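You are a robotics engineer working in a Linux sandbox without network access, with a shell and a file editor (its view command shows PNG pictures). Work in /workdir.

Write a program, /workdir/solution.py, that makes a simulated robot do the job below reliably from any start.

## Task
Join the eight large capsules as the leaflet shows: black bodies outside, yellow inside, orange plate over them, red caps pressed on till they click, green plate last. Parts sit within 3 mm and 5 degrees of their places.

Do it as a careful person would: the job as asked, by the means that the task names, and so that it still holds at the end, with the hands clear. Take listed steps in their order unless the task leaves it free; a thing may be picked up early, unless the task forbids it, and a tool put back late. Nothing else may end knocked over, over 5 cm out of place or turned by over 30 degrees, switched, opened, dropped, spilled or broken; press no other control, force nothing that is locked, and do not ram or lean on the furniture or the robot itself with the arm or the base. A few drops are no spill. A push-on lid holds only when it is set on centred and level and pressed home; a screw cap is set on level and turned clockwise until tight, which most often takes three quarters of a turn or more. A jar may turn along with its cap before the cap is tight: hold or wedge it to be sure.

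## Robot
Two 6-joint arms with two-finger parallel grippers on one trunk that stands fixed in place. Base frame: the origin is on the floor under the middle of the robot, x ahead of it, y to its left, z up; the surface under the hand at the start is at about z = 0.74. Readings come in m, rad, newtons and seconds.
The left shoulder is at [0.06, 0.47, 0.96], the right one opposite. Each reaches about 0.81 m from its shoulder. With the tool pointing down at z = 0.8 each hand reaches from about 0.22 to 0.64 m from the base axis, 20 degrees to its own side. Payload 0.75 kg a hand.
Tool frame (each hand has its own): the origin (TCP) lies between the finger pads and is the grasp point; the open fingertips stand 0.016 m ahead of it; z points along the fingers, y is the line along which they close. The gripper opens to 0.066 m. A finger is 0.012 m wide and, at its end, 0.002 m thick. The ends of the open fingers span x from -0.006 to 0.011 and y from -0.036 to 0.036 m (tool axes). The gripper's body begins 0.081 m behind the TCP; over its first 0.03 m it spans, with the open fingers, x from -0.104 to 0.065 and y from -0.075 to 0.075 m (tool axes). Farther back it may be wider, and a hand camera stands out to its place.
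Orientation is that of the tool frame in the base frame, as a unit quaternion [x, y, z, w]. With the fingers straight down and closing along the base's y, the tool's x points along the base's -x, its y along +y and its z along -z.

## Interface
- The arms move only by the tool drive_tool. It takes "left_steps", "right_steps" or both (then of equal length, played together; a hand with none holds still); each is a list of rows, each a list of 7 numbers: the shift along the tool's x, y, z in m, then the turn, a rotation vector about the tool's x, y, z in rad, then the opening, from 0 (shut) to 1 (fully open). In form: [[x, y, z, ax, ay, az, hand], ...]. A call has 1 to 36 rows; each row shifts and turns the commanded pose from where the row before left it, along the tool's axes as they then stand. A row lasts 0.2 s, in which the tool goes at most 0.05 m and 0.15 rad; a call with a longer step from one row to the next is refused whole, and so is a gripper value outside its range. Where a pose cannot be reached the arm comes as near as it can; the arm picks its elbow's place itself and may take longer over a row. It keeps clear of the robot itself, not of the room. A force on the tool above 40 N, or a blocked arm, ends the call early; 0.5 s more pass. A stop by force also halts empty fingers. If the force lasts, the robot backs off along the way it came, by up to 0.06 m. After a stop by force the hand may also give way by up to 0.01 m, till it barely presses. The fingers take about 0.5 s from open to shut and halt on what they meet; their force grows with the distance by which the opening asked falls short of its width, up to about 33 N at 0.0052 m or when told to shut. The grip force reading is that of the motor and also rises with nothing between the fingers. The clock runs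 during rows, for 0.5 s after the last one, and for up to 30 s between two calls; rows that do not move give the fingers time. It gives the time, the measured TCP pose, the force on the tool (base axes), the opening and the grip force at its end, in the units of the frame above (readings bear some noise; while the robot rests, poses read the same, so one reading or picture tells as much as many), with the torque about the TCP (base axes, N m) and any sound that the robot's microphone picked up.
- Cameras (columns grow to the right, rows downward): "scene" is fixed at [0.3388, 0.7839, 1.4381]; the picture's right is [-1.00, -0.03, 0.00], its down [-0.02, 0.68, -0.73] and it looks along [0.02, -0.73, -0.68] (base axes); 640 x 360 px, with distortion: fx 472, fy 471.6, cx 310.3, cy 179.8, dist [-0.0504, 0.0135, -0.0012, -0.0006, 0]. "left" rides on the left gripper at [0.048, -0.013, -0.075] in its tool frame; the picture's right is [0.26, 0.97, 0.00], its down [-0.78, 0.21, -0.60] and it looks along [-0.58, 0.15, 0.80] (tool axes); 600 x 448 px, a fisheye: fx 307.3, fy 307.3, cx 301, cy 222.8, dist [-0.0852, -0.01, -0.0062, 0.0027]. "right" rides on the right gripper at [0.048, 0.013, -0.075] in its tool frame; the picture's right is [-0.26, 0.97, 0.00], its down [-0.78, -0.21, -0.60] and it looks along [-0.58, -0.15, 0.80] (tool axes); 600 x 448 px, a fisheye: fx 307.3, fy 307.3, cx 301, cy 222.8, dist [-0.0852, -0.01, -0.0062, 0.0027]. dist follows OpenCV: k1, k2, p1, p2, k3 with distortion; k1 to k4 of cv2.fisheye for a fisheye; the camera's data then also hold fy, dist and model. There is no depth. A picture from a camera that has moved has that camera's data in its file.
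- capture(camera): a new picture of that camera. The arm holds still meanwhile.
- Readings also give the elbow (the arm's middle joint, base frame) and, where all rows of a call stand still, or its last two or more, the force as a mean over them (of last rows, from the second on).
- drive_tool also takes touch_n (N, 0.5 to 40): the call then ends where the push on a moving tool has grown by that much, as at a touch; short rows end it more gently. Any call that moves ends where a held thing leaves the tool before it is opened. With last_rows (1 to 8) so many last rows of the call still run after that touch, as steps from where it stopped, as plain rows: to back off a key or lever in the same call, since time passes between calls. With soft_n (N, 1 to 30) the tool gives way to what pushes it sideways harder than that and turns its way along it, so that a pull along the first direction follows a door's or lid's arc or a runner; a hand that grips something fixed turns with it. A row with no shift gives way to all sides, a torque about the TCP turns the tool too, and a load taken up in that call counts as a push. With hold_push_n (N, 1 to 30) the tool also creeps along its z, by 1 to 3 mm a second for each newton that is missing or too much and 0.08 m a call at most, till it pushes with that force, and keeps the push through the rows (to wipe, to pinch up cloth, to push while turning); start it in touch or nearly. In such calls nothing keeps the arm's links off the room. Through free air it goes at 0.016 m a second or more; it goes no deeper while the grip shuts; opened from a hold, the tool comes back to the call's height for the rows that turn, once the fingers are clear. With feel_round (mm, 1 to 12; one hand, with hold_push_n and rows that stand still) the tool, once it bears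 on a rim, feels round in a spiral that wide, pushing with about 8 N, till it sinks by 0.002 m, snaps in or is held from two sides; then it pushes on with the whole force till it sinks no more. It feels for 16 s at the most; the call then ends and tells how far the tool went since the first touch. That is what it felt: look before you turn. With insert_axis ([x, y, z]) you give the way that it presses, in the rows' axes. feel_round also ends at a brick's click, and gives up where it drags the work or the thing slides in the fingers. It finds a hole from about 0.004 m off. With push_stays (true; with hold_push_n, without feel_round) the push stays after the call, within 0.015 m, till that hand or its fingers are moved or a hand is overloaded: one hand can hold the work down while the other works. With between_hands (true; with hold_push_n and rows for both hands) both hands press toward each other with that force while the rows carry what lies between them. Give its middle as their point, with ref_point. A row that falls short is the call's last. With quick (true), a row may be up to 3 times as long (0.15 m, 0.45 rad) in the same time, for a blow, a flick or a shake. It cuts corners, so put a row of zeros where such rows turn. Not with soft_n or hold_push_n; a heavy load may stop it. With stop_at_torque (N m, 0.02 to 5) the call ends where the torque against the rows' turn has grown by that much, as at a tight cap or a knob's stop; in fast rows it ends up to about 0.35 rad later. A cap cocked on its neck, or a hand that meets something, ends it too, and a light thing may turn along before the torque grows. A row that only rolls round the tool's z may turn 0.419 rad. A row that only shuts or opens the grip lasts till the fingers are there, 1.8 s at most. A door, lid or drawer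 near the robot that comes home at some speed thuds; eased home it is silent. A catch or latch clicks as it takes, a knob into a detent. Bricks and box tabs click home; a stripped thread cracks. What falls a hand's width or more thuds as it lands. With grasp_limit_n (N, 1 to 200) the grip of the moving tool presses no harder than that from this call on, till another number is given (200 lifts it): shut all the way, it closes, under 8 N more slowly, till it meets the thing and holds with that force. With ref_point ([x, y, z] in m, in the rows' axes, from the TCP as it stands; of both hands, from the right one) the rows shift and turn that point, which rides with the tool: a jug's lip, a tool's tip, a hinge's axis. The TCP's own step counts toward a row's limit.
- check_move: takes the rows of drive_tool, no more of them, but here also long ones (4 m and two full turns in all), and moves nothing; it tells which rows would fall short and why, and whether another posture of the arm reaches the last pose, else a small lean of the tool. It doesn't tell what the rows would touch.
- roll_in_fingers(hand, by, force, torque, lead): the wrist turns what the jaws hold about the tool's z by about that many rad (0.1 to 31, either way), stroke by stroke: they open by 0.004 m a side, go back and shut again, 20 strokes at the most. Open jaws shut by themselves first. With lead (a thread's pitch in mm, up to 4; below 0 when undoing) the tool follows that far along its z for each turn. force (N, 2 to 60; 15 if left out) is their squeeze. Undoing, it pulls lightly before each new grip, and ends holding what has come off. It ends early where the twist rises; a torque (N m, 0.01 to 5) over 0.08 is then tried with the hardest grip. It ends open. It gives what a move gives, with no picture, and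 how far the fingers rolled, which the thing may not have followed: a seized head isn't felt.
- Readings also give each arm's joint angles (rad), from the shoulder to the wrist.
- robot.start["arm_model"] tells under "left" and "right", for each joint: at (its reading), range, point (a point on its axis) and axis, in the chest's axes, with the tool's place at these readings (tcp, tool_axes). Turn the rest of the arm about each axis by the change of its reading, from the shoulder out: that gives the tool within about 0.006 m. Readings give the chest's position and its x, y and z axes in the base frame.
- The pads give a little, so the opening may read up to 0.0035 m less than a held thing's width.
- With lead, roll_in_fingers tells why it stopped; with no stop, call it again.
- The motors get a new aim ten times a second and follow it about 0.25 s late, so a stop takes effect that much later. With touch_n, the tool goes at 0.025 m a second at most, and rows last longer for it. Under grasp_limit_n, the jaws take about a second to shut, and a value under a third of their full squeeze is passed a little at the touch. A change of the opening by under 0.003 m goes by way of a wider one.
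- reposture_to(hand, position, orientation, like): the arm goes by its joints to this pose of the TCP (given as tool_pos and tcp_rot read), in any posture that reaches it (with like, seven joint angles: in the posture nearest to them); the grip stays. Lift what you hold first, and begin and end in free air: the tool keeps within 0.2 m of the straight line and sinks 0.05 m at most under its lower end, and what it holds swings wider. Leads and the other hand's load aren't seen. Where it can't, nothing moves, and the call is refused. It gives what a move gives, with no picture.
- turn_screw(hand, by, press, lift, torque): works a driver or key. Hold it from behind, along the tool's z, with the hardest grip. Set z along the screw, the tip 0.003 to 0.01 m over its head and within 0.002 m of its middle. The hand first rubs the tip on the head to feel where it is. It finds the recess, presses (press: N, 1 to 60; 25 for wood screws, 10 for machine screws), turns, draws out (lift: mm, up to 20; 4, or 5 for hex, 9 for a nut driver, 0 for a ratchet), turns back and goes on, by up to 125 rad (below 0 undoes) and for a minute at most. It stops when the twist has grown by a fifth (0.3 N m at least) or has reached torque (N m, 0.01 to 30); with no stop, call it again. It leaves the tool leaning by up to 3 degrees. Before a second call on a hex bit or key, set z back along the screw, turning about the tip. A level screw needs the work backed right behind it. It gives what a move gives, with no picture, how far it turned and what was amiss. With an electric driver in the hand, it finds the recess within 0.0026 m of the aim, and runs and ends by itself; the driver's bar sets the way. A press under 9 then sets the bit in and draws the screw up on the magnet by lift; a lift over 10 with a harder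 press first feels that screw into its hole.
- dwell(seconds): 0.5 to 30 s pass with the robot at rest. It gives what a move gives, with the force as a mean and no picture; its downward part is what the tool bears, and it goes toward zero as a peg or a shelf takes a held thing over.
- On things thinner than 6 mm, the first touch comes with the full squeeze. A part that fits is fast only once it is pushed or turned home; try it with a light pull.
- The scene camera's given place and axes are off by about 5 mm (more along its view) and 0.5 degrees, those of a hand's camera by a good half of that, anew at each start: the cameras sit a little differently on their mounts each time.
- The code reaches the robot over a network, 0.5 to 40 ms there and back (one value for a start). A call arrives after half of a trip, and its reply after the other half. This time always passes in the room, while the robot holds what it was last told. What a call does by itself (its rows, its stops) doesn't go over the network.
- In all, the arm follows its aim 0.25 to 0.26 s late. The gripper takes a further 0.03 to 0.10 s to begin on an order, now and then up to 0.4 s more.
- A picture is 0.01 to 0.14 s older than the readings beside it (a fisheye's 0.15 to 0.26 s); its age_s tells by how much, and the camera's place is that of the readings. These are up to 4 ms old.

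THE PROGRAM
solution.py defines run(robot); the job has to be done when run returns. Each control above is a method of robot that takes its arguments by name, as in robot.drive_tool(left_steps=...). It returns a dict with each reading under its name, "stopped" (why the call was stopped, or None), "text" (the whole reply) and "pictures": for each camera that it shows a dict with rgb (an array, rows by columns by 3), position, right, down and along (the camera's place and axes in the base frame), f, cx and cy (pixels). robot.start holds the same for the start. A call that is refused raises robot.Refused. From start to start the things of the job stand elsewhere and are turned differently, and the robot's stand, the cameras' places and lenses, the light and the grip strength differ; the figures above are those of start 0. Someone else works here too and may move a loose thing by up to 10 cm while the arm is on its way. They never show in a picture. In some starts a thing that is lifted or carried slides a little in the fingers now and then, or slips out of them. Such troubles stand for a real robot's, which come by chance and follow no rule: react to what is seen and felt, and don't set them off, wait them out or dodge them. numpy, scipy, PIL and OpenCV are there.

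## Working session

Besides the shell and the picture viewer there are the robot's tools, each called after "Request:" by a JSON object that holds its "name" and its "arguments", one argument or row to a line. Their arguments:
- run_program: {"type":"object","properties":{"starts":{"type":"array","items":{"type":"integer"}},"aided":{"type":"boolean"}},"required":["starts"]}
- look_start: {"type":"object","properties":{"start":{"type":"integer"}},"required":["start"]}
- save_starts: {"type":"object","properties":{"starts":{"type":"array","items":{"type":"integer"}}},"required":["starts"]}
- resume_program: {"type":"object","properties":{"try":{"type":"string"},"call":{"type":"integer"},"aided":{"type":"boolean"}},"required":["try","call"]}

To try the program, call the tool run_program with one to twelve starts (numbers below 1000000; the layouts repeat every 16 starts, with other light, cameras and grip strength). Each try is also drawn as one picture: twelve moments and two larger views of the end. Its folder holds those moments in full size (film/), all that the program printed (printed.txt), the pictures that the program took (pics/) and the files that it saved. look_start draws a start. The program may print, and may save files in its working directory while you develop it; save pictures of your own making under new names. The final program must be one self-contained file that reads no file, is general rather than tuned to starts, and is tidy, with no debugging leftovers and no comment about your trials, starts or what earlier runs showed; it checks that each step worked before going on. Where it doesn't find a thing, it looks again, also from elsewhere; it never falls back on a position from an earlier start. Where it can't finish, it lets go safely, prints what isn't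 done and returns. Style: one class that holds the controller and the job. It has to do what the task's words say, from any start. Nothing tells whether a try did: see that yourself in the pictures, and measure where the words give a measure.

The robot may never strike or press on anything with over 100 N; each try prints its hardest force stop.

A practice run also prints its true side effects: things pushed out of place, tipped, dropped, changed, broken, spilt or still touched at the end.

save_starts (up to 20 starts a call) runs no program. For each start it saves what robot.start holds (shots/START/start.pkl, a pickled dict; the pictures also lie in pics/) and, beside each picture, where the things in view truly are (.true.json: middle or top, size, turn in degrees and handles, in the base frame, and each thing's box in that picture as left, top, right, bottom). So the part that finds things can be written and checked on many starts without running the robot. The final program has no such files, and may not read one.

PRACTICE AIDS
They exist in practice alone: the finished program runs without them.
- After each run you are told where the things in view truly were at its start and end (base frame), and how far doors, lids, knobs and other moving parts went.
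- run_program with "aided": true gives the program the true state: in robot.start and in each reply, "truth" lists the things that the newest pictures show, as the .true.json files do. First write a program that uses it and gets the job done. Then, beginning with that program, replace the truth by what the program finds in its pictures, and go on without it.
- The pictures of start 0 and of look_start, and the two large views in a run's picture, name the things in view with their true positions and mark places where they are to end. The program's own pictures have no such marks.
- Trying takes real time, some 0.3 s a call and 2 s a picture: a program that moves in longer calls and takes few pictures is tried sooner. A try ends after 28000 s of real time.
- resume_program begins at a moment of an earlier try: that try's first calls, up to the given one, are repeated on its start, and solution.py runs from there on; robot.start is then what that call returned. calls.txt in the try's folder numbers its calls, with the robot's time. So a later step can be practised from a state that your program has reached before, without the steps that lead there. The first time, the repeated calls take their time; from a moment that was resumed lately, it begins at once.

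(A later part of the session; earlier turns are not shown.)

View /workdir/v/s0.png

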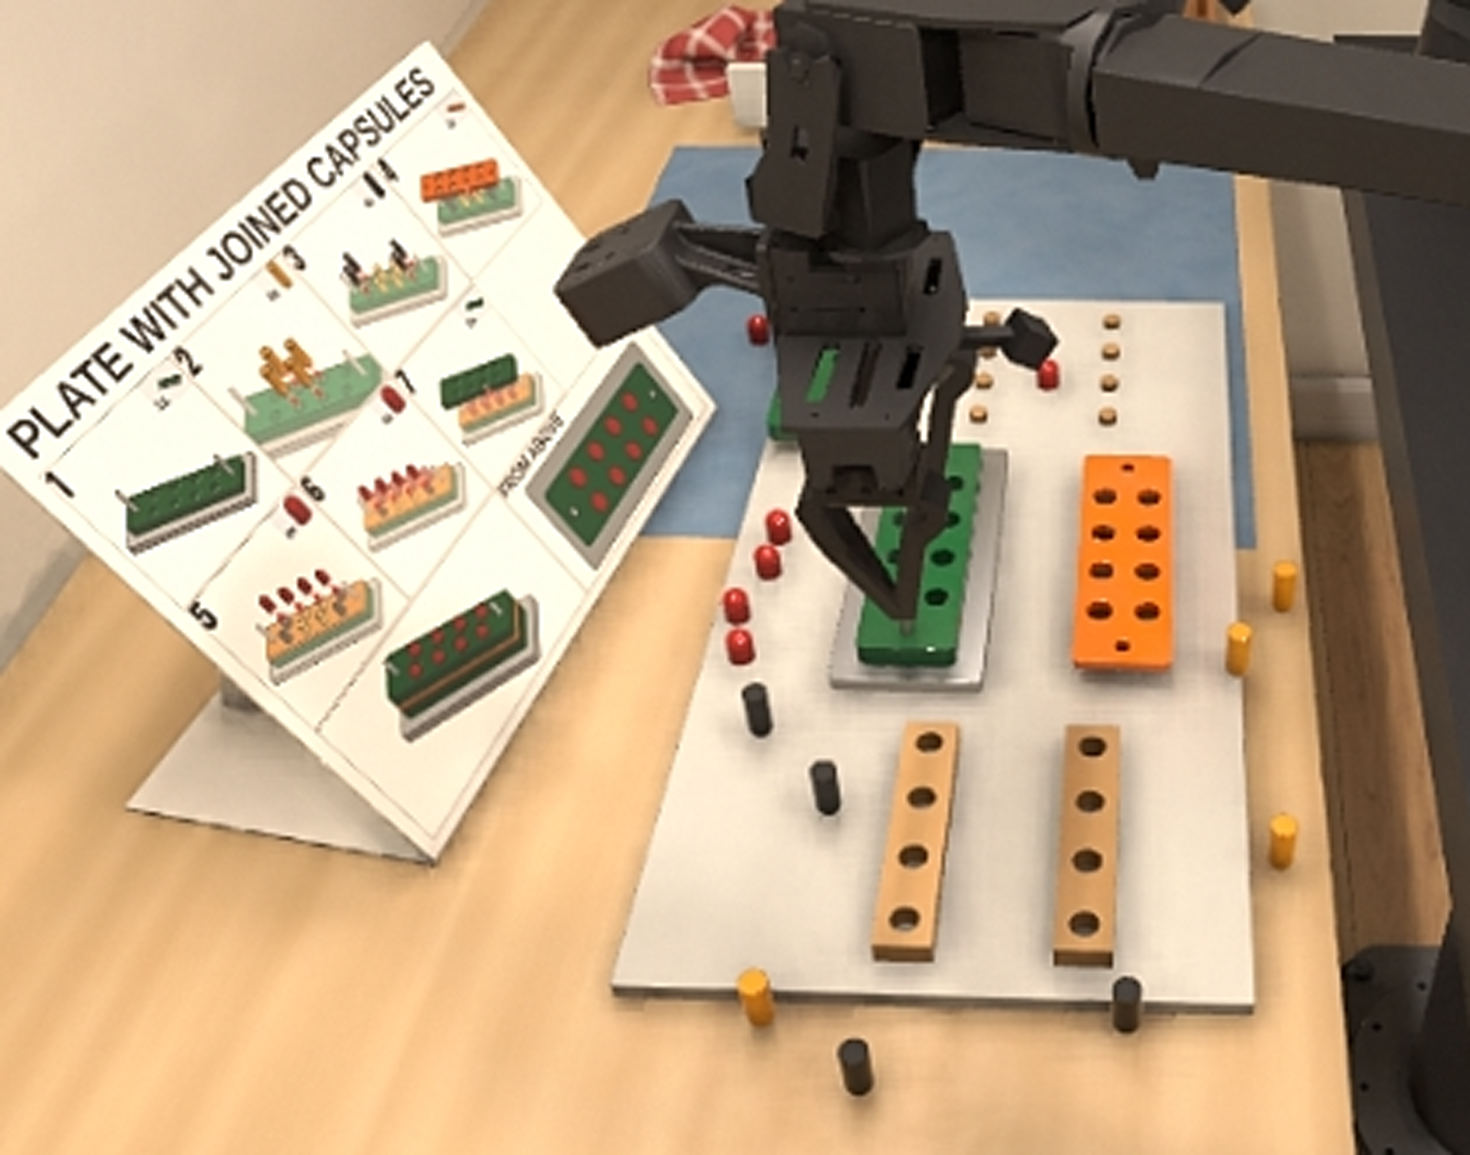

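View /workdir/v/scenes0.png

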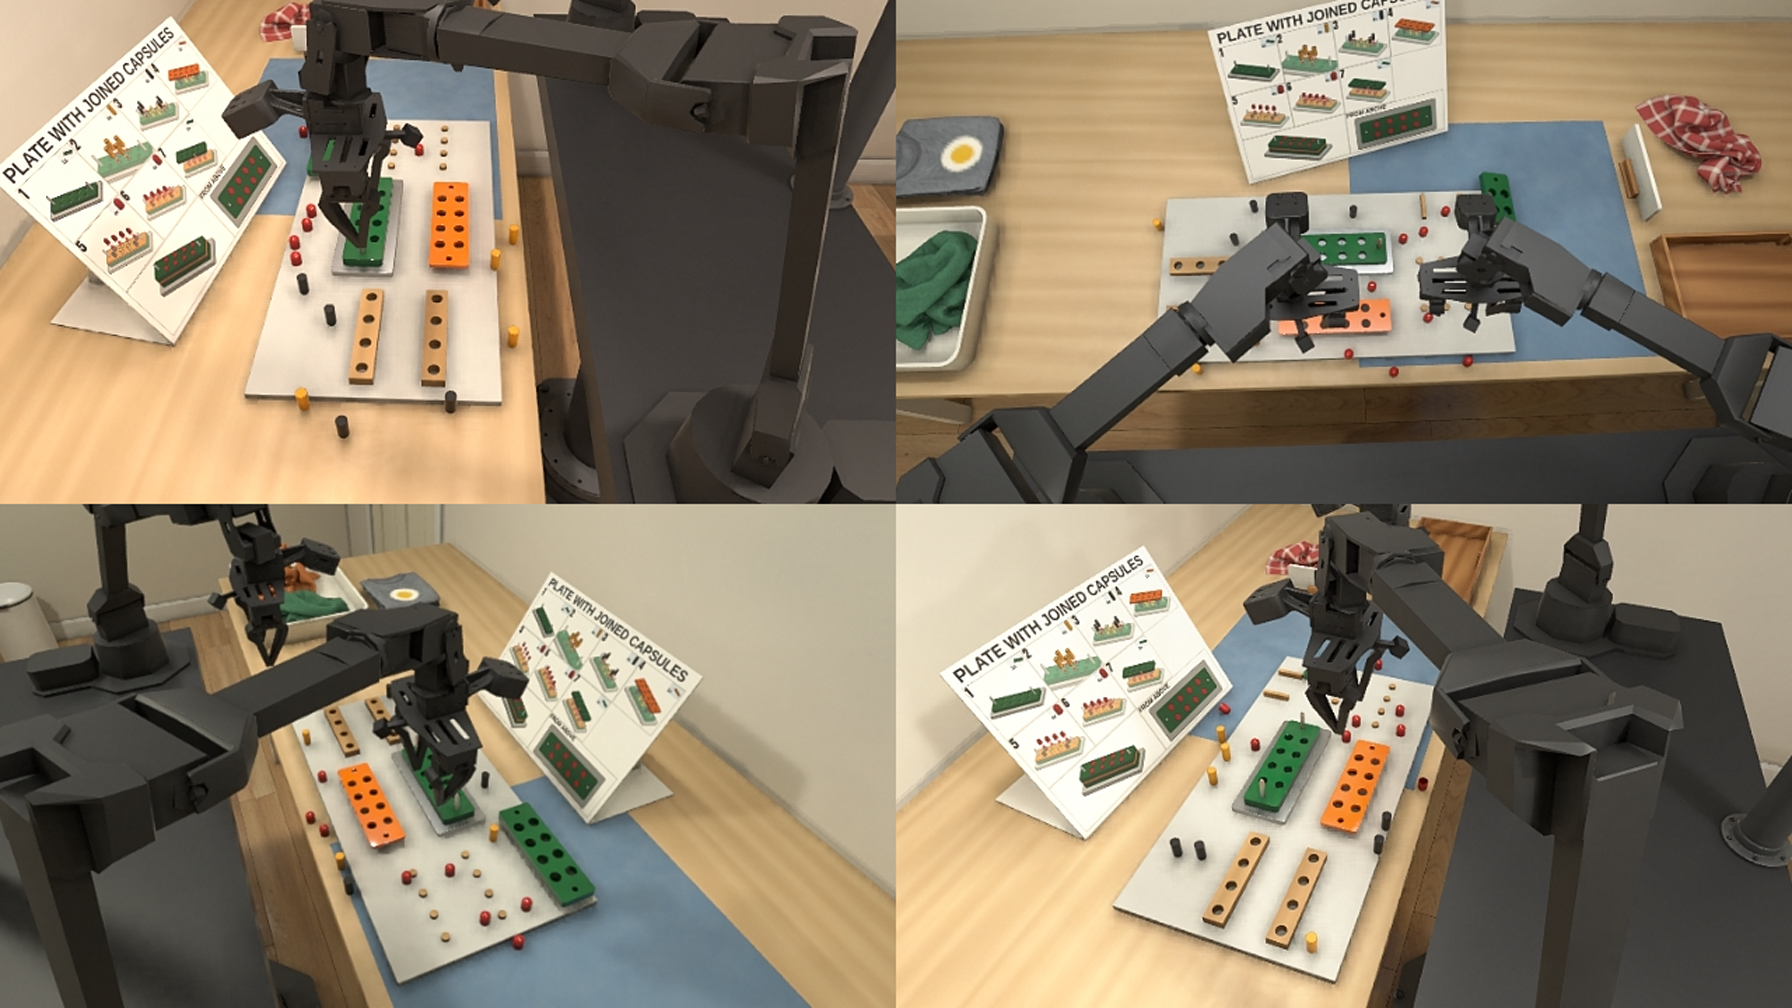

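View /workdir/v/scenes1.png

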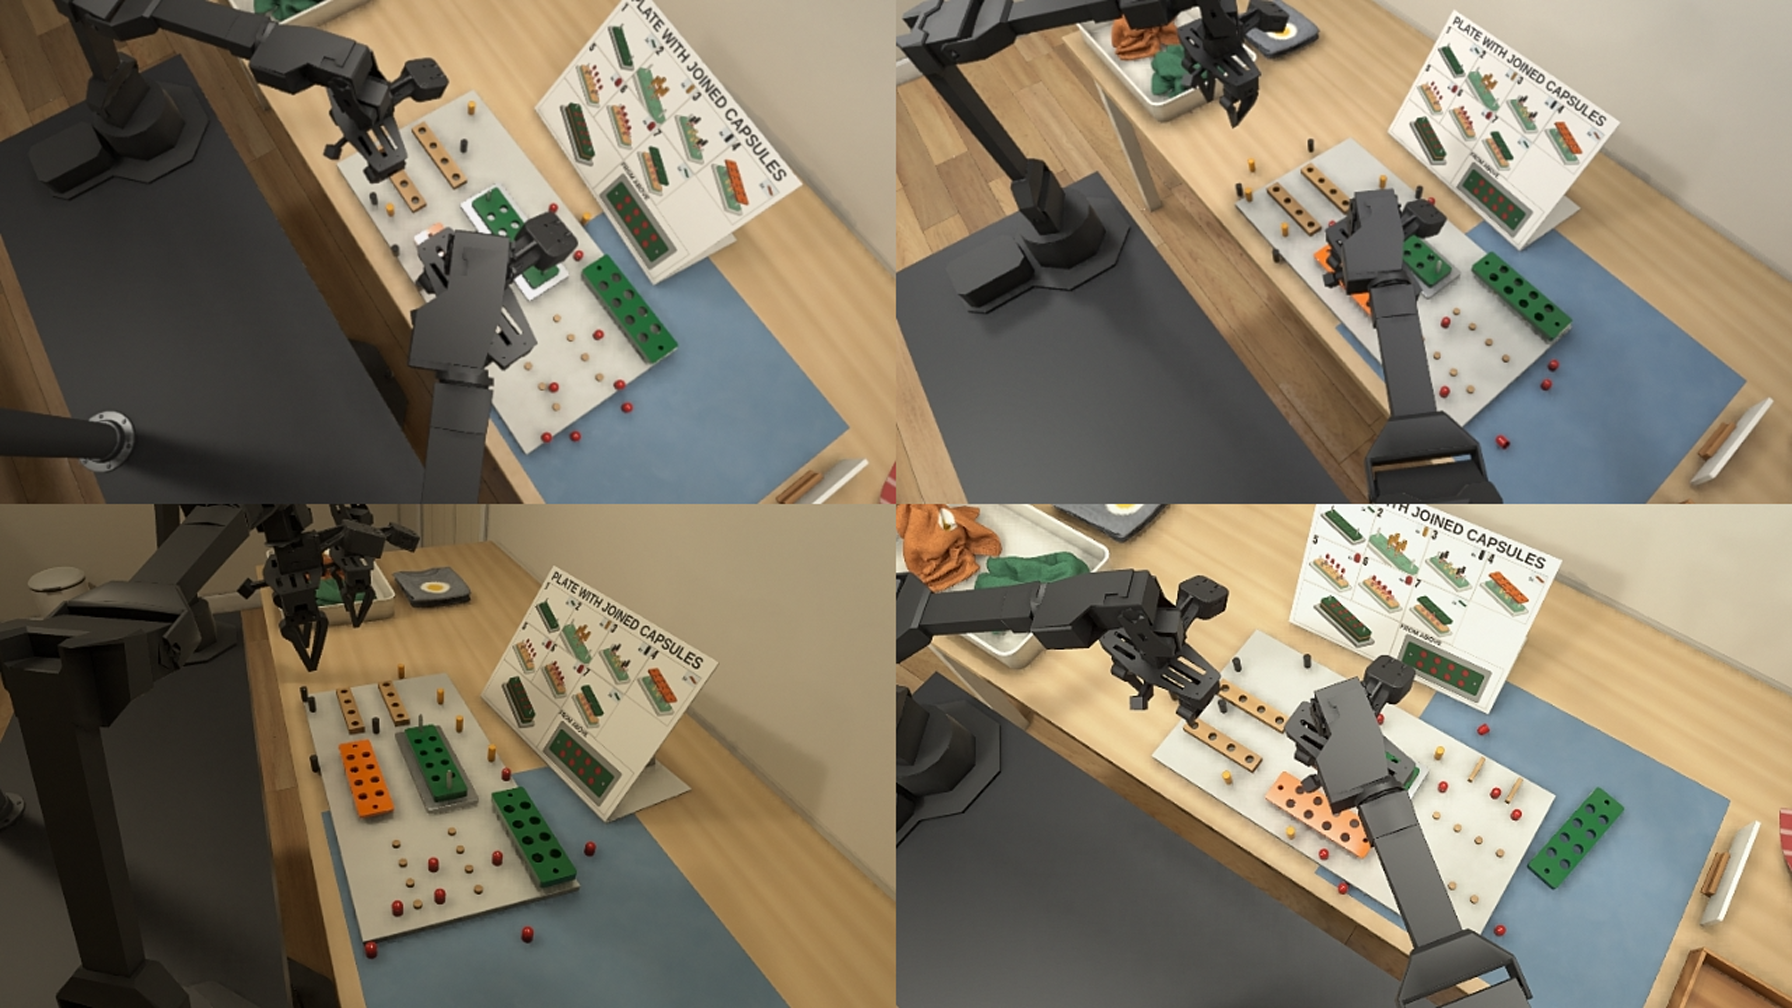

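View /workdir/v/scenes2.png

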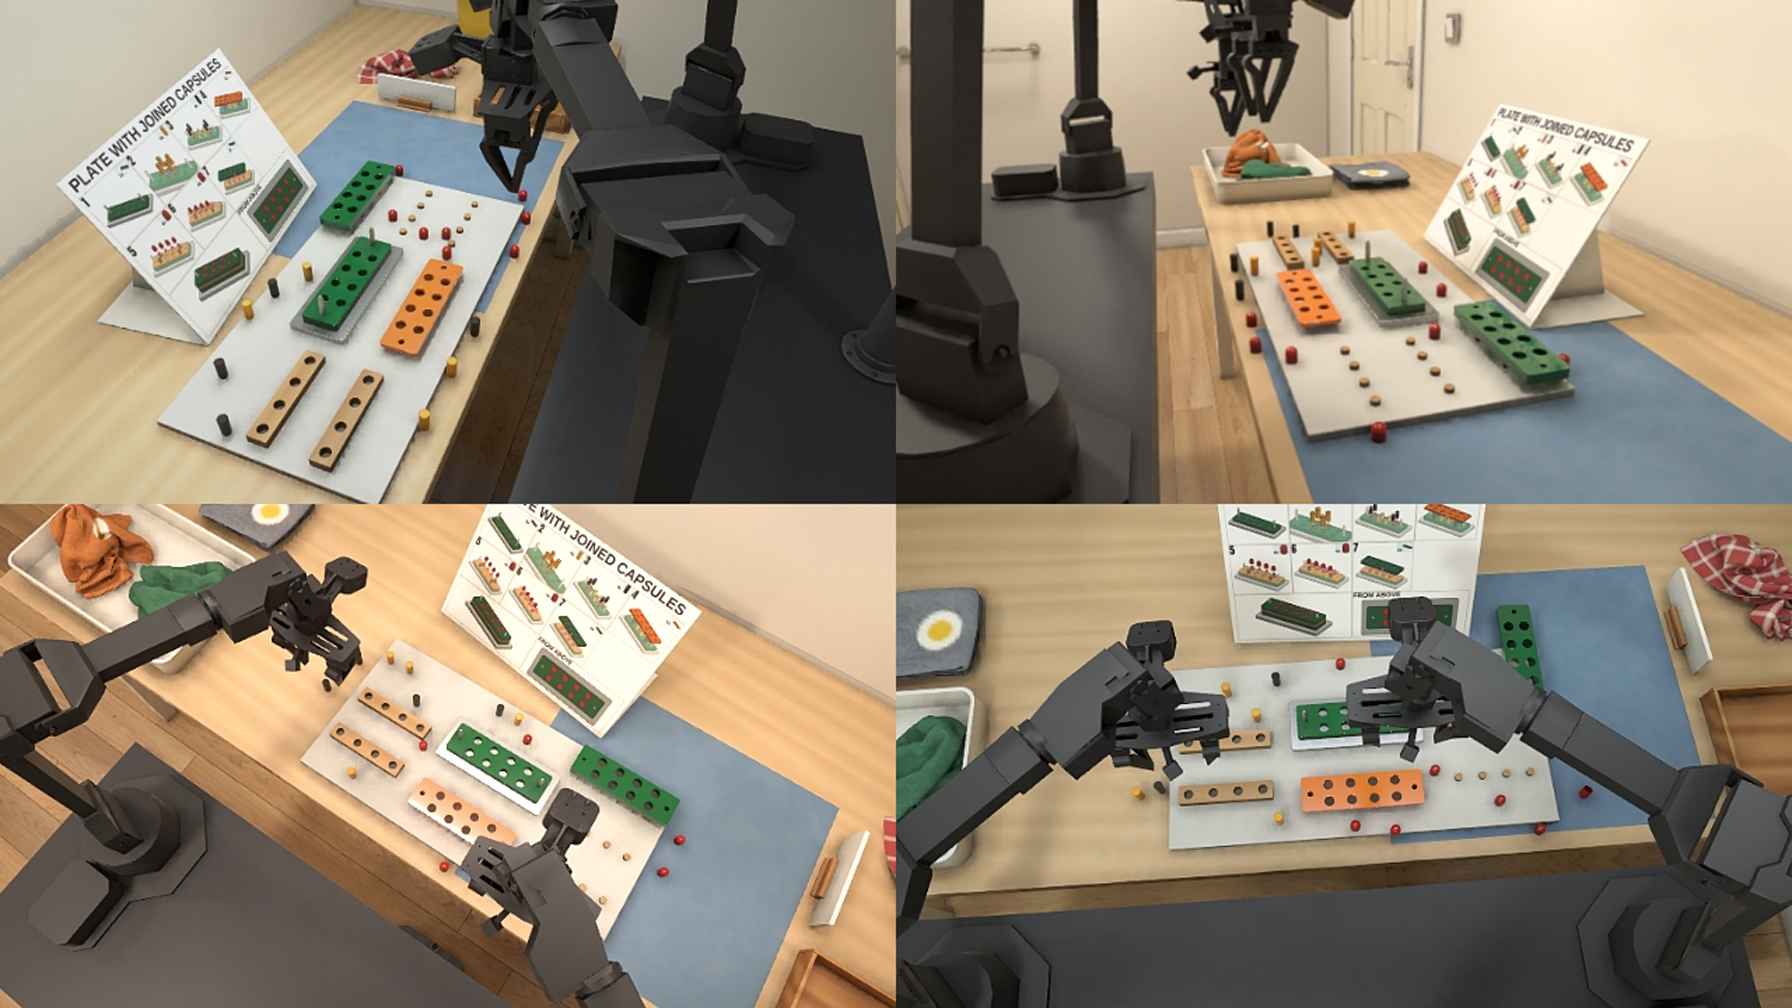

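View /workdir/v/scenes3.png

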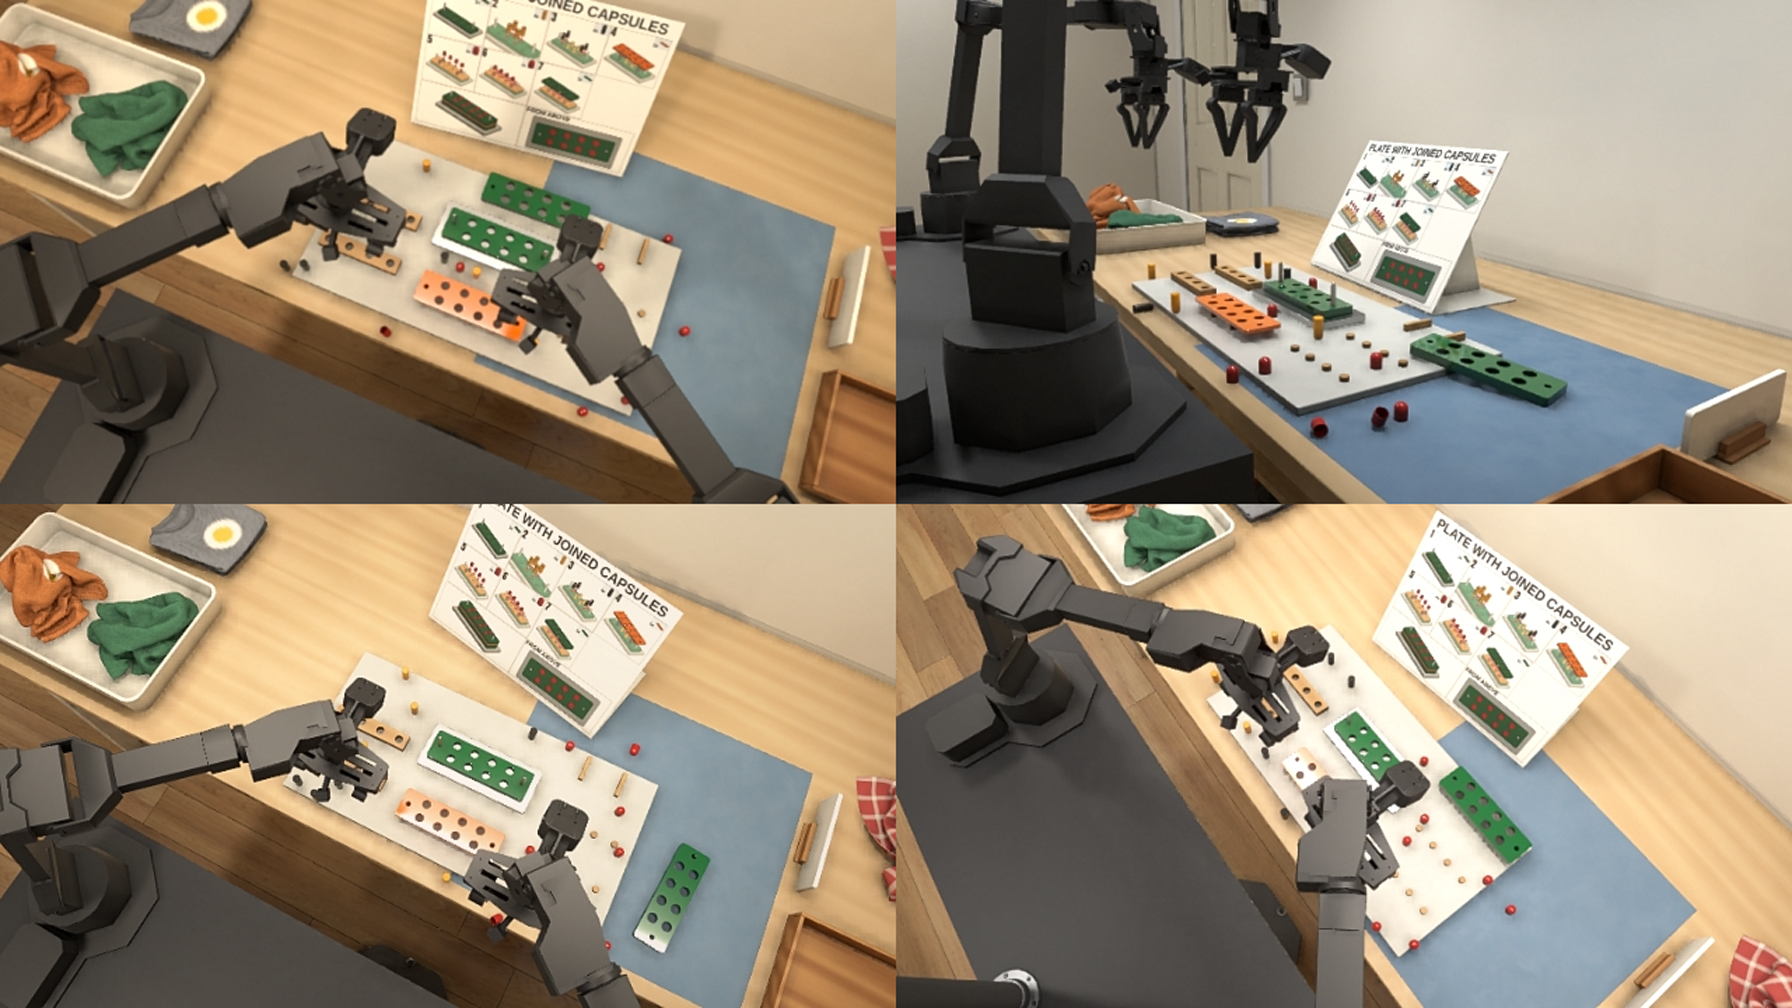

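```bash
cd /workdir; python3 -c "
import json,pickle
for i in range(16):
    T={}
    for c in ['scene','left','right']:
        for t in json.load(open(f'shots/{i}/pics/000_{c}.true.json'))['things']:
            T[(t['name'],tuple(t['centre']))]=t
    s=pickle.load(open(f'shots/{i}/start.pkl','rb'))
    print('START',i,len(T),s['left_tool_pos'],s['right_tool_pos'],s['chest position'],s['pictures']['scene']['position'])
    for k in sorted(T):
        t=T[k]; 
        if t['tilt']!=0 or 'plate' in t['name'] or i<1: print('   ',t['name'][6:],t['centre'],t['size'],t['yaw'],t['tilt'],t['foot_top_z'],[kk for kk in t if kk not in ('name','centre','size','yaw','tilt','foot_top_z','box')])
"
```

```text
START 0 16 [0.4296, 0.2751, 1.0083] [0.3404, -0.0889, 1.0038] [0.0, 0.0, 0.9601] [0.3388 0.7839 1.4381]
    capping plate [0.56, -0.203, 0.77] [0.196, 0.058, 0.013] -90.0 0 [0.764, 0.777] []
    charcoal capsule body [0.338, 0.333, 0.757] [0.014, 0.014, 0.034] 119.0 0 [0.74, 0.774] []
    charcoal capsule body [0.464, 0.371, 0.757] [0.014, 0.014, 0.034] 73.0 0 [0.74, 0.774] []
    charcoal capsule body [0.501, 0.209, 0.769] [0.014, 0.014, 0.034] -117.0 0 [0.752, 0.786] []
    charcoal capsule body [0.548, 0.153, 0.769] [0.014, 0.014, 0.034] -35.0 0 [0.752, 0.786] []
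    middle plate [0.345, 0.01, 0.767] [0.196, 0.058, 0.006] -90.0 0 [0.764, 0.77] []
    red cap [0.404, -0.192, 0.762] [0.017, 0.017, 0.02] 146.0 0 [0.752, 0.772] []
    red cap [0.421, -0.246, 0.762] [0.017, 0.017, 0.02] 117.0 0 [0.752, 0.772] []
    red cap [0.568, 0.016, 0.762] [0.017, 0.017, 0.02] -108.0 0 [0.752, 0.772] []
    red cap [0.571, 0.092, 0.762] [0.017, 0.017, 0.02] -118.0 0 [0.752, 0.772] []
    red cap [0.58, 0.057, 0.762] [0.017, 0.017, 0.02] 12.0 0 [0.752, 0.772] []
    red cap [0.626, -0.261, 0.75] [0.017, 0.017, 0.02] 163.0 0 [0.74, 0.76] []
    turmeric capsule body [0.247, 0.027, 0.757] [0.014, 0.014, 0.034] -11.0 0 [0.74, 0.774] []
    turmeric capsule body [0.258, 0.229, 0.757] [0.014, 0.014, 0.034] 29.0 0 [0.74, 0.774] []
    turmeric capsule body [0.278, 0.096, 0.769] [0.014, 0.014, 0.034] -41.0 0 [0.752, 0.786] []
    turmeric capsule body [0.518, 0.335, 0.757] [0.014, 0.014, 0.034] 127.0 0 [0.74, 0.774] []
START 1 16 [0.3131, 0.1646, 1.0506] [0.3456, -0.0648, 0.9658] [-0.0001, 0.0001, 0.9602] [0.1112 0.1295 1.7447]
    capping plate [0.578, -0.214, 0.756] [0.196, 0.058, 0.013] -179.0 18 [0.74, 0.772] []
    middle plate [0.395, 0.11, 0.767] [0.196, 0.058, 0.006] -90.0 0 [0.764, 0.77] []
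START 2 16 [0.2865, 0.04, 1.0557] [0.4207, -0.2469, 0.9938] [0.0002, -0.0, 0.9601] [ 0.2261 -0.6836  1.4466]
    capping plate [0.61, -0.253, 0.77] [0.196, 0.058, 0.013] -90.0 0 [0.764, 0.777] []
    middle plate [0.395, -0.04, 0.767] [0.196, 0.058, 0.006] -90.0 0 [0.764, 0.77] []
START 3 16 [0.3314, 0.1235, 1.015] [0.3702, -0.1924, 1.0137] [-0.0, -0.0, 0.96] [0.1736 0.6337 1.4399]
    capping plate [0.493, -0.326, 0.756] [0.196, 0.058, 0.013] 84.0 6 [0.74, 0.773] []
    middle plate [0.345, 0.01, 0.767] [0.196, 0.058, 0.006] -90.0 0 [0.764, 0.77] []
    red cap [0.247, -0.036, 0.75] [0.017, 0.017, 0.02] -133.0 180 [0.74, 0.761] []
    red cap [0.639, -0.107, 0.749] [0.017, 0.017, 0.02] -155.0 117 [0.735, 0.763] []
START 4 16 [0.3372, 0.1062, 1.0227] [0.3055, -0.1778, 1.0897] [0.0, -0.0002, 0.96] [ 0.1976 -0.2963  1.732 ]
    capping plate [0.61, -0.253, 0.77] [0.196, 0.058, 0.013] -90.0 0 [0.764, 0.777] []
    middle plate [0.395, -0.04, 0.767] [0.196, 0.058, 0.006] -90.0 0 [0.764, 0.77] []
START 5 16 [0.3435, 0.3217, 1.094] [0.3506, -0.0135, 0.9652] [-0.0001, 0.0, 0.96] [ 0.0586 -0.2896  1.6485]
    capping plate [0.66, -0.103, 0.77] [0.196, 0.058, 0.013] -90.0 0 [0.764, 0.777] []
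    middle plate [0.445, 0.11, 0.767] [0.196, 0.058, 0.006] -90.0 0 [0.764, 0.77] []
    red cap [0.439, -0.262, 0.749] [0.017, 0.017, 0.02] 50.0 117 [0.735, 0.763] []
START 6 16 [0.379, 0.1752, 0.9971] [0.2696, -0.1044, 1.0808] [-0.0001, 0.0, 0.9598] [ 0.2265 -0.7718  1.4311]
    capping plate [0.56, -0.203, 0.77] [0.196, 0.058, 0.013] -90.0 0 [0.764, 0.777] []
    middle plate [0.345, 0.01, 0.767] [0.196, 0.058, 0.006] -90.0 0 [0.764, 0.77] []
START 7 16 [0.2771, 0.084, 1.0707] [0.3171, -0.1554, 1.0529] [-0.0001, -0.0, 0.9599] [ 0.0462 -0.3004  1.8084]
    capping plate [0.548, -0.466, 0.746] [0.196, 0.058, 0.013] -12.0 0 [0.74, 0.753] []
    middle plate [0.345, -0.09, 0.767] [0.196, 0.058, 0.006] -90.0 0 [0.764, 0.77] []
START 8 16 [0.263, 0.1224, 1.0869] [0.2725, -0.0956, 1.0723] [-0.0, -0.0001, 0.96] [0.1242 0.7046 1.472 ]
    capping plate [0.61, -0.153, 0.77] [0.196, 0.058, 0.013] -90.0 0 [0.764, 0.777] []
    middle plate [0.395, 0.06, 0.767] [0.196, 0.058, 0.006] -90.0 0 [0.764, 0.77] []
START 9 16 [0.3237, 0.1425, 1.002] [0.3238, -0.1418, 1.0612] [0.0, 0.0, 0.9601] [ 0.2193 -0.8788  1.1474]
    capping plate [0.61, -0.253, 0.77] [0.196, 0.058, 0.013] -90.0 0 [0.764, 0.777] []
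    middle plate [0.395, -0.04, 0.767] [0.196, 0.058, 0.006] -90.0 0 [0.764, 0.77] []
START 10 16 [0.4198, 0.3384, 1.0031] [0.2748, -0.0866, 1.0551] [0.0, -0.0001, 0.96] [ 0.1499 -0.038   1.7663]
    capping plate [0.61, -0.153, 0.77] [0.196, 0.058, 0.013] -90.0 0 [0.764, 0.777] []
    middle plate [0.395, 0.06, 0.767] [0.196, 0.058, 0.006] -90.0 0 [0.764, 0.77] []
START 11 16 [0.3217, 0.1463, 1.0418] [0.3261, -0.1361, 1.0537] [-0.0, -0.0001, 0.96] [ 0.0287 -0.0196  1.789 ]
    capping plate [0.576, -0.39, 0.758] [0.196, 0.058, 0.013] -1.0 0 [0.752, 0.765] []
    middle plate [0.345, -0.09, 0.767] [0.196, 0.058, 0.006] -90.0 0 [0.764, 0.77] []
    red cap [0.319, -0.456, 0.75] [0.017, 0.017, 0.02] 155.0 153 [0.736, 0.764] []
START 12 16 [0.3485, 0.2322, 1.0647] [0.3487, -0.0456, 0.9891] [-0.0001, 0.0002, 0.96] [0.1311 0.015  1.7932]
    capping plate [0.622, 0.023, 0.758] [0.196, 0.058, 0.013] 92.0 0 [0.752, 0.765] []
    middle plate [0.395, 0.06, 0.767] [0.196, 0.058, 0.006] -90.0 0 [0.764, 0.77] []
    red cap [0.297, 0.178, 0.75] [0.017, 0.017, 0.02] 67.0 153 [0.736, 0.764] []
START 13 16 [0.3317, 0.122, 1.0228] [0.3635, -0.2066, 1.0224] [-0.0, 0.0001, 0.9598] [-2.0000e-04 -9.8430e-01  1.0672e+00]
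    capping plate [0.578, -0.435, 0.756] [0.196, 0.058, 0.013] -75.0 5 [0.74, 0.771] []
    charcoal capsule body [0.299, 0.067, 0.747] [0.014, 0.014, 0.034] 95.0 89 [0.736, 0.757] []
    middle plate [0.395, -0.09, 0.767] [0.196, 0.058, 0.006] -90.0 0 [0.764, 0.77] []
    red cap [0.389, -0.469, 0.75] [0.017, 0.017, 0.02] -107.0 153 [0.736, 0.764] []
START 14 16 [0.3823, 0.1671, 0.9672] [0.3236, -0.1415, 1.04] [0.0, -0.0001, 0.96] [ 0.1877 -0.0906  1.8413]
    capping plate [0.511, -0.398, 0.746] [0.196, 0.058, 0.013] -7.0 0 [0.74, 0.753] []
    middle plate [0.445, 0.01, 0.767] [0.196, 0.058, 0.006] -90.0 0 [0.764, 0.77] []
START 15 16 [0.3427, 0.0843, 1.02] [0.3209, -0.1473, 1.0046] [0.0002, 0.0002, 0.96] [ 0.2012 -0.2862  1.7547]
    capping plate [0.61, -0.203, 0.77] [0.196, 0.058, 0.013] -90.0 0 [0.764, 0.777] []
    middle plate [0.395, 0.01, 0.767] [0.196, 0.058, 0.006] -90.0 0 [0.764, 0.77] []
```

```bash
cd /workdir; python3 -c "
import cv2, numpy as np
ims=[cv2.imread(f'shots/{i}/pics/000_{c}.png') for i in (1,3,6) for c in ('left','right')]
m=np.vstack([np.hstack(ims[0::2]),np.hstack(ims[1::2])])
cv2.imwrite('v/hands.png',m)
import pickle
for i in range(16):
    s=pickle.load(open(f'shots/{i}/start.pkl','rb'))
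    for c in ('left','right'):
        p=s['pictures'][c]
        from scipy.spatial.transform import Rotation as R
        Rt=R.from_quat(s[c+'_tcp_rot']).as_matrix()
        print(i,c,p['rgb'].shape,p['f'],p['fy'],p['cx'],p['cy'],p['dist'],np.round(Rt.T@(p['position']-s[c+'_tool_pos']),4),np.round(Rt.T@p['along'],3),np.round(Rt.T@p['right'],3),s[c+'_finger_gap'])
"
```

```text
0 left (448, 600, 3) 307.3 307.3 301.0 222.8 [-0.0852 -0.01   -0.0062  0.0027] [ 0.0485 -0.0117 -0.0744] [-0.577  0.155  0.802] [ 0.256  0.967 -0.002] 0.0658
0 right (448, 600, 3) 307.3 307.3 301.0 222.8 [-0.0852 -0.01   -0.0062  0.0027] [ 0.0482  0.0132 -0.0745] [-0.577 -0.152  0.802] [-0.256  0.967 -0.002] 0.0662
1 left (448, 600, 3) 307.3 307.3 301.0 222.8 [-0.0852 -0.01   -0.0062  0.0027] [ 0.049  -0.0121 -0.0742] [-0.576  0.153  0.803] [0.256 0.967 0.   ] 0.0656
1 right (448, 600, 3) 307.3 307.3 301.0 222.8 [-0.0852 -0.01   -0.0062  0.0027] [ 0.0484  0.0131 -0.0745] [-0.575 -0.152  0.804] [-0.257  0.967 -0.001] 0.066
2 left (448, 600, 3) 307.3 307.3 301.0 222.8 [-0.0852 -0.01   -0.0062  0.0027] [ 0.0469 -0.0125 -0.0746] [-0.577  0.151  0.803] [0.255 0.967 0.001] 0.0659
2 right (448, 600, 3) 307.3 307.3 301.0 222.8 [-0.0852 -0.01   -0.0062  0.0027] [ 0.0479  0.0128 -0.0744] [-0.578 -0.155  0.802] [-0.256  0.967  0.002] 0.0659
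3 left (448, 600, 3) 307.3 307.3 301.0 222.8 [-0.0852 -0.01   -0.0062  0.0027] [ 0.0487 -0.0117 -0.0742] [-0.577  0.151  0.803] [0.255 0.967 0.001] 0.066
3 right (448, 600, 3) 307.3 307.3 301.0 222.8 [-0.0852 -0.01   -0.0062  0.0027] [ 0.0483  0.013  -0.0748] [-0.576 -0.154  0.803] [-0.257  0.966  0.   ] 0.066
4 left (448, 600, 3) 307.3 307.3 301.0 222.8 [-0.0852 -0.01   -0.0062  0.0027] [ 0.0497 -0.0125 -0.0742] [-0.577  0.152  0.803] [0.256 0.967 0.001] 0.0658
4 right (448, 600, 3) 307.3 307.3 301.0 222.8 [-0.0852 -0.01   -0.0062  0.0027] [ 0.0486  0.0126 -0.0746] [-0.576 -0.153  0.803] [-0.257  0.967  0.001] 0.0661
5 left (448, 600, 3) 307.3 307.3 301.0 222.8 [-0.0852 -0.01   -0.0062  0.0027] [ 0.0499 -0.0128 -0.074 ] [-0.577  0.154  0.802] [ 0.257  0.966 -0.   ] 0.0659
5 right (448, 600, 3) 307.3 307.3 301.0 222.8 [-0.0852 -0.01   -0.0062  0.0027] [ 0.0486  0.0125 -0.0748] [-0.576 -0.151  0.803] [-0.254  0.967 -0.001] 0.066
6 left (448, 600, 3) 307.3 307.3 301.0 222.8 [-0.0852 -0.01   -0.0062  0.0027] [ 0.0487 -0.0142 -0.0744] [-0.578  0.153  0.801] [0.257 0.966 0.001] 0.0661
6 right (448, 600, 3) 307.3 307.3 301.0 222.8 [-0.0852 -0.01   -0.0062  0.0027] [ 0.0486  0.012  -0.0748] [-0.578 -0.152  0.802] [-0.254  0.967 -0.001] 0.0661
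7 left (448, 600, 3) 307.3 307.3 301.0 222.8 [-0.0852 -0.01   -0.0062  0.0027] [ 0.0496 -0.0137 -0.0746] [-0.577  0.152  0.803] [ 0.255  0.967 -0.   ] 0.0658
7 right (448, 600, 3) 307.3 307.3 301.0 222.8 [-0.0852 -0.01   -0.0062  0.0027] [ 0.0485  0.0125 -0.0745] [-0.577 -0.154  0.802] [-0.257  0.966 -0.   ] 0.0658
8 left (448, 600, 3) 307.3 307.3 301.0 222.8 [-0.0852 -0.01   -0.0062  0.0027] [ 0.0478 -0.0134 -0.0741] [-0.576  0.152  0.803] [0.256 0.967 0.   ] 0.0659
8 right (448, 600, 3) 307.3 307.3 301.0 222.8 [-0.0852 -0.01   -0.0062  0.0027] [ 0.0481  0.0126 -0.0745] [-0.577 -0.152  0.802] [-0.257  0.966 -0.001] 0.066
9 left (448, 600, 3) 307.3 307.3 301.0 222.8 [-0.0852 -0.01   -0.0062  0.0027] [ 0.0495 -0.0134 -0.0742] [-0.577  0.154  0.802] [ 0.257  0.966 -0.001] 0.066
9 right (448, 600, 3) 307.3 307.3 301.0 222.8 [-0.0852 -0.01   -0.0062  0.0027] [ 0.0484  0.0127 -0.0749] [-0.577 -0.153  0.802] [-0.257  0.966 -0.   ] 0.066
10 left (448, 600, 3) 307.3 307.3 301.0 222.8 [-0.0852 -0.01   -0.0062  0.0027] [ 0.0473 -0.0115 -0.0744] [-0.577  0.151  0.803] [0.256 0.967 0.002] 0.0663
10 right (448, 600, 3) 307.3 307.3 301.0 222.8 [-0.0852 -0.01   -0.0062  0.0027] [ 0.048   0.013  -0.0748] [-0.575 -0.153  0.803] [-0.257  0.966  0.   ] 0.0661
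11 left (448, 600, 3) 307.3 307.3 301.0 222.8 [-0.0852 -0.01   -0.0062  0.0027] [ 0.0483 -0.0119 -0.0745] [-0.579  0.152  0.801] [0.256 0.967 0.002] 0.0658
11 right (448, 600, 3) 307.3 307.3 301.0 222.8 [-0.0852 -0.01   -0.0062  0.0027] [ 0.0482  0.013  -0.0746] [-0.577 -0.154  0.802] [-0.258  0.966 -0.001] 0.0661
12 left (448, 600, 3) 307.3 307.3 301.0 222.8 [-0.0852 -0.01   -0.0062  0.0027] [ 0.0491 -0.012  -0.0744] [-0.575  0.152  0.804] [ 0.254  0.967 -0.001] 0.0661
12 right (448, 600, 3) 307.3 307.3 301.0 222.8 [-0.0852 -0.01   -0.0062  0.0027] [ 0.0488  0.0129 -0.0746] [-0.575 -0.151  0.804] [-0.256  0.967 -0.002] 0.0658
13 left (448, 600, 3) 307.3 307.3 301.0 222.8 [-0.0852 -0.01   -0.0062  0.0027] [ 0.0493 -0.0124 -0.0744] [-0.577  0.153  0.802] [0.257 0.966 0.001] 0.0658
13 right (448, 600, 3) 307.3 307.3 301.0 222.8 [-0.0852 -0.01   -0.0062  0.0027] [ 0.0486  0.0129 -0.0747] [-0.578 -0.153  0.801] [-0.255  0.967  0.001] 0.0663
14 left (448, 600, 3) 307.3 307.3 301.0 222.8 [-0.0852 -0.01   -0.0062  0.0027] [ 0.0495 -0.0131 -0.0746] [-0.578  0.153  0.802] [0.256 0.967 0.001] 0.066
14 right (448, 600, 3) 307.3 307.3 301.0 222.8 [-0.0852 -0.01   -0.0062  0.0027] [ 0.0487  0.0126 -0.075 ] [-0.577 -0.153  0.802] [-0.257  0.966  0.   ] 0.0659
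15 left (448, 600, 3) 307.3 307.3 301.0 222.8 [-0.0852 -0.01   -0.0062  0.0027] [ 0.047  -0.0128 -0.0746] [-0.575  0.153  0.803] [ 0.256  0.967 -0.001] 0.066
15 right (448, 600, 3) 307.3 307.3 301.0 222.8 [-0.0852 -0.01   -0.0062  0.0027] [ 0.0478  0.013  -0.075 ] [-0.575 -0.152  0.804] [-0.257  0.966 -0.001] 0.066
```

View /workdir/v/hands.png

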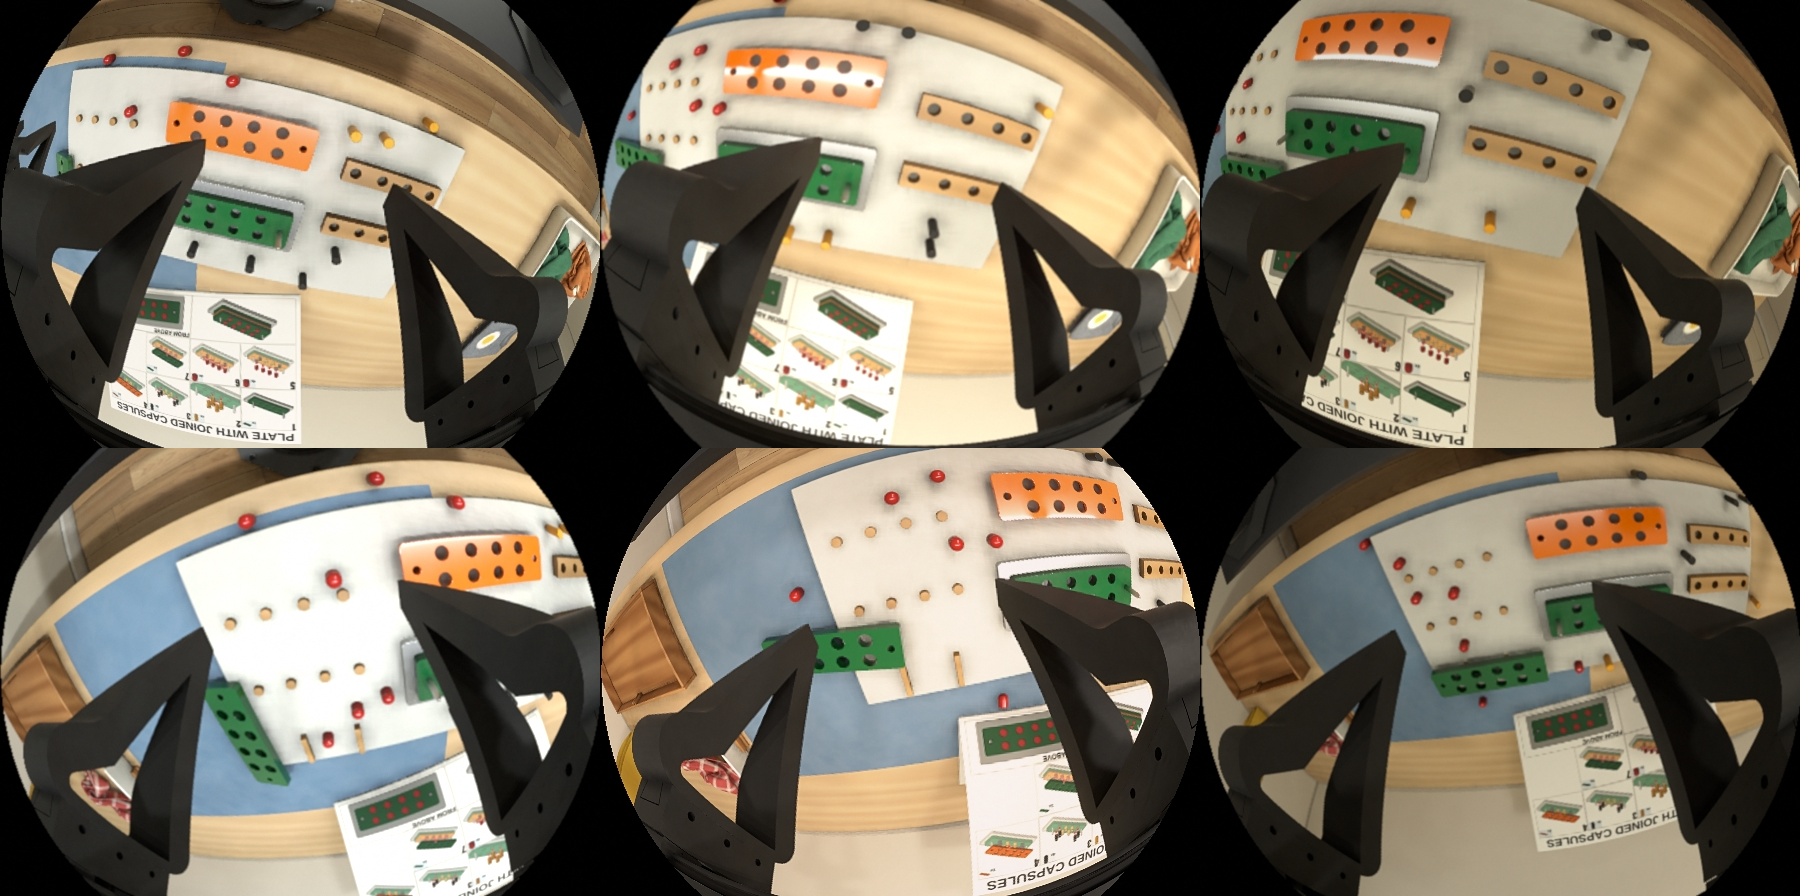

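```bash
cd /workdir; cat > solution.py <<'EOF'
import numpy as np, time, pickle, os, sys
from scipy.spatial.transform import Rotation as Rot
DOWN=np.array([[-1,0,0],[0,1,0],[0,0,-1.]])
def run(robot):
    print(os.getcwd(), os.listdir('.'), sys.version, os.cpu_count(), [m for m in dir(robot) if not m.startswith('_')])
    st={'r':robot.start}
    log=[]
    def pose(h):
        r=st['r']; return np.array(r[h+'_tool_pos']), Rot.from_quat(r[h+'_tcp_rot']).as_matrix()
    cmd={h:pose(h) for h in('left','right')}
    def move(h,p,R,g=1.0,**k):
        p0,R0=pose(h)
        rv=Rot.from_matrix(R0.T@R).as_rotvec()
        n=int(max(np.linalg.norm(p-p0)/0.04,np.linalg.norm(rv)/0.13))+1
        rows=[]
        for i in range(n):
            Ri=R0@Rot.from_rotvec(rv*i/n).as_matrix()
            rows.append([*(Ri.T@(p-p0)/n),*(rv/n),g])
        t=time.time()
        r=robot.drive_tool(**{h+'_steps':rows},**k); st['r']=r
        p1,R1=pose(h)
        print('move',h,np.round(p,4),'err mm',np.round((p1-p)*1e3,1),'deg',np.round(np.degrees(Rot.from_matrix(R1@R.T).as_rotvec()),2),r['stopped'],list(r['pictures']),round(time.time()-t,2),r[h+'_wrist_force'])
        return r
    def cap(c):
        t=time.time()
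        r=robot.capture(camera=c)
        log.append((c,r,st['r']))
        print('cap',list(r.keys()),round(time.time()-t,2))
        return r
    r=move('right',np.array([0.33,-0.3,0.98]),DOWN)
    print(r['text'])
    r=cap('right'); print(r['text'])
    r=move('left',np.array([0.55,0.03,0.93]),DOWN@Rot.from_rotvec([0,-0.3,0]).as_matrix())
    cap('left')
    r=move('left',np.array([0.46,0.01,0.88]),DOWN)
    cap('left')
    r=move('left',np.array([0.46,0.01,0.84]),DOWN)
    cap('left')
    r=move('left',np.array([0.46,0.01,0.81]),DOWN)
    cap('left'); cap('scene')
    for i in range(3):
        r=move('left',np.array([0.46,0.01,0.81]),DOWN)
    r=move('left',np.array([0.46,0.01,0.84]),DOWN,0)
    cap('left')
    r=move('left',np.array([0.345,0.01,0.82]),DOWN)
    cap('left')
    r=move('left',np.array([0.5,0.21,0.82]),DOWN)
    cap('left')
    print(robot.check_move(left_steps=[[0,0,-0.1,0,0,0,1],[-0.3,0,0,0,0,0,1]]))
    print(robot.dwell(seconds=0.5)['text'])
    pickle.dump(log,open('log.pkl','wb'))
EOF
```

```text
(no output)
```

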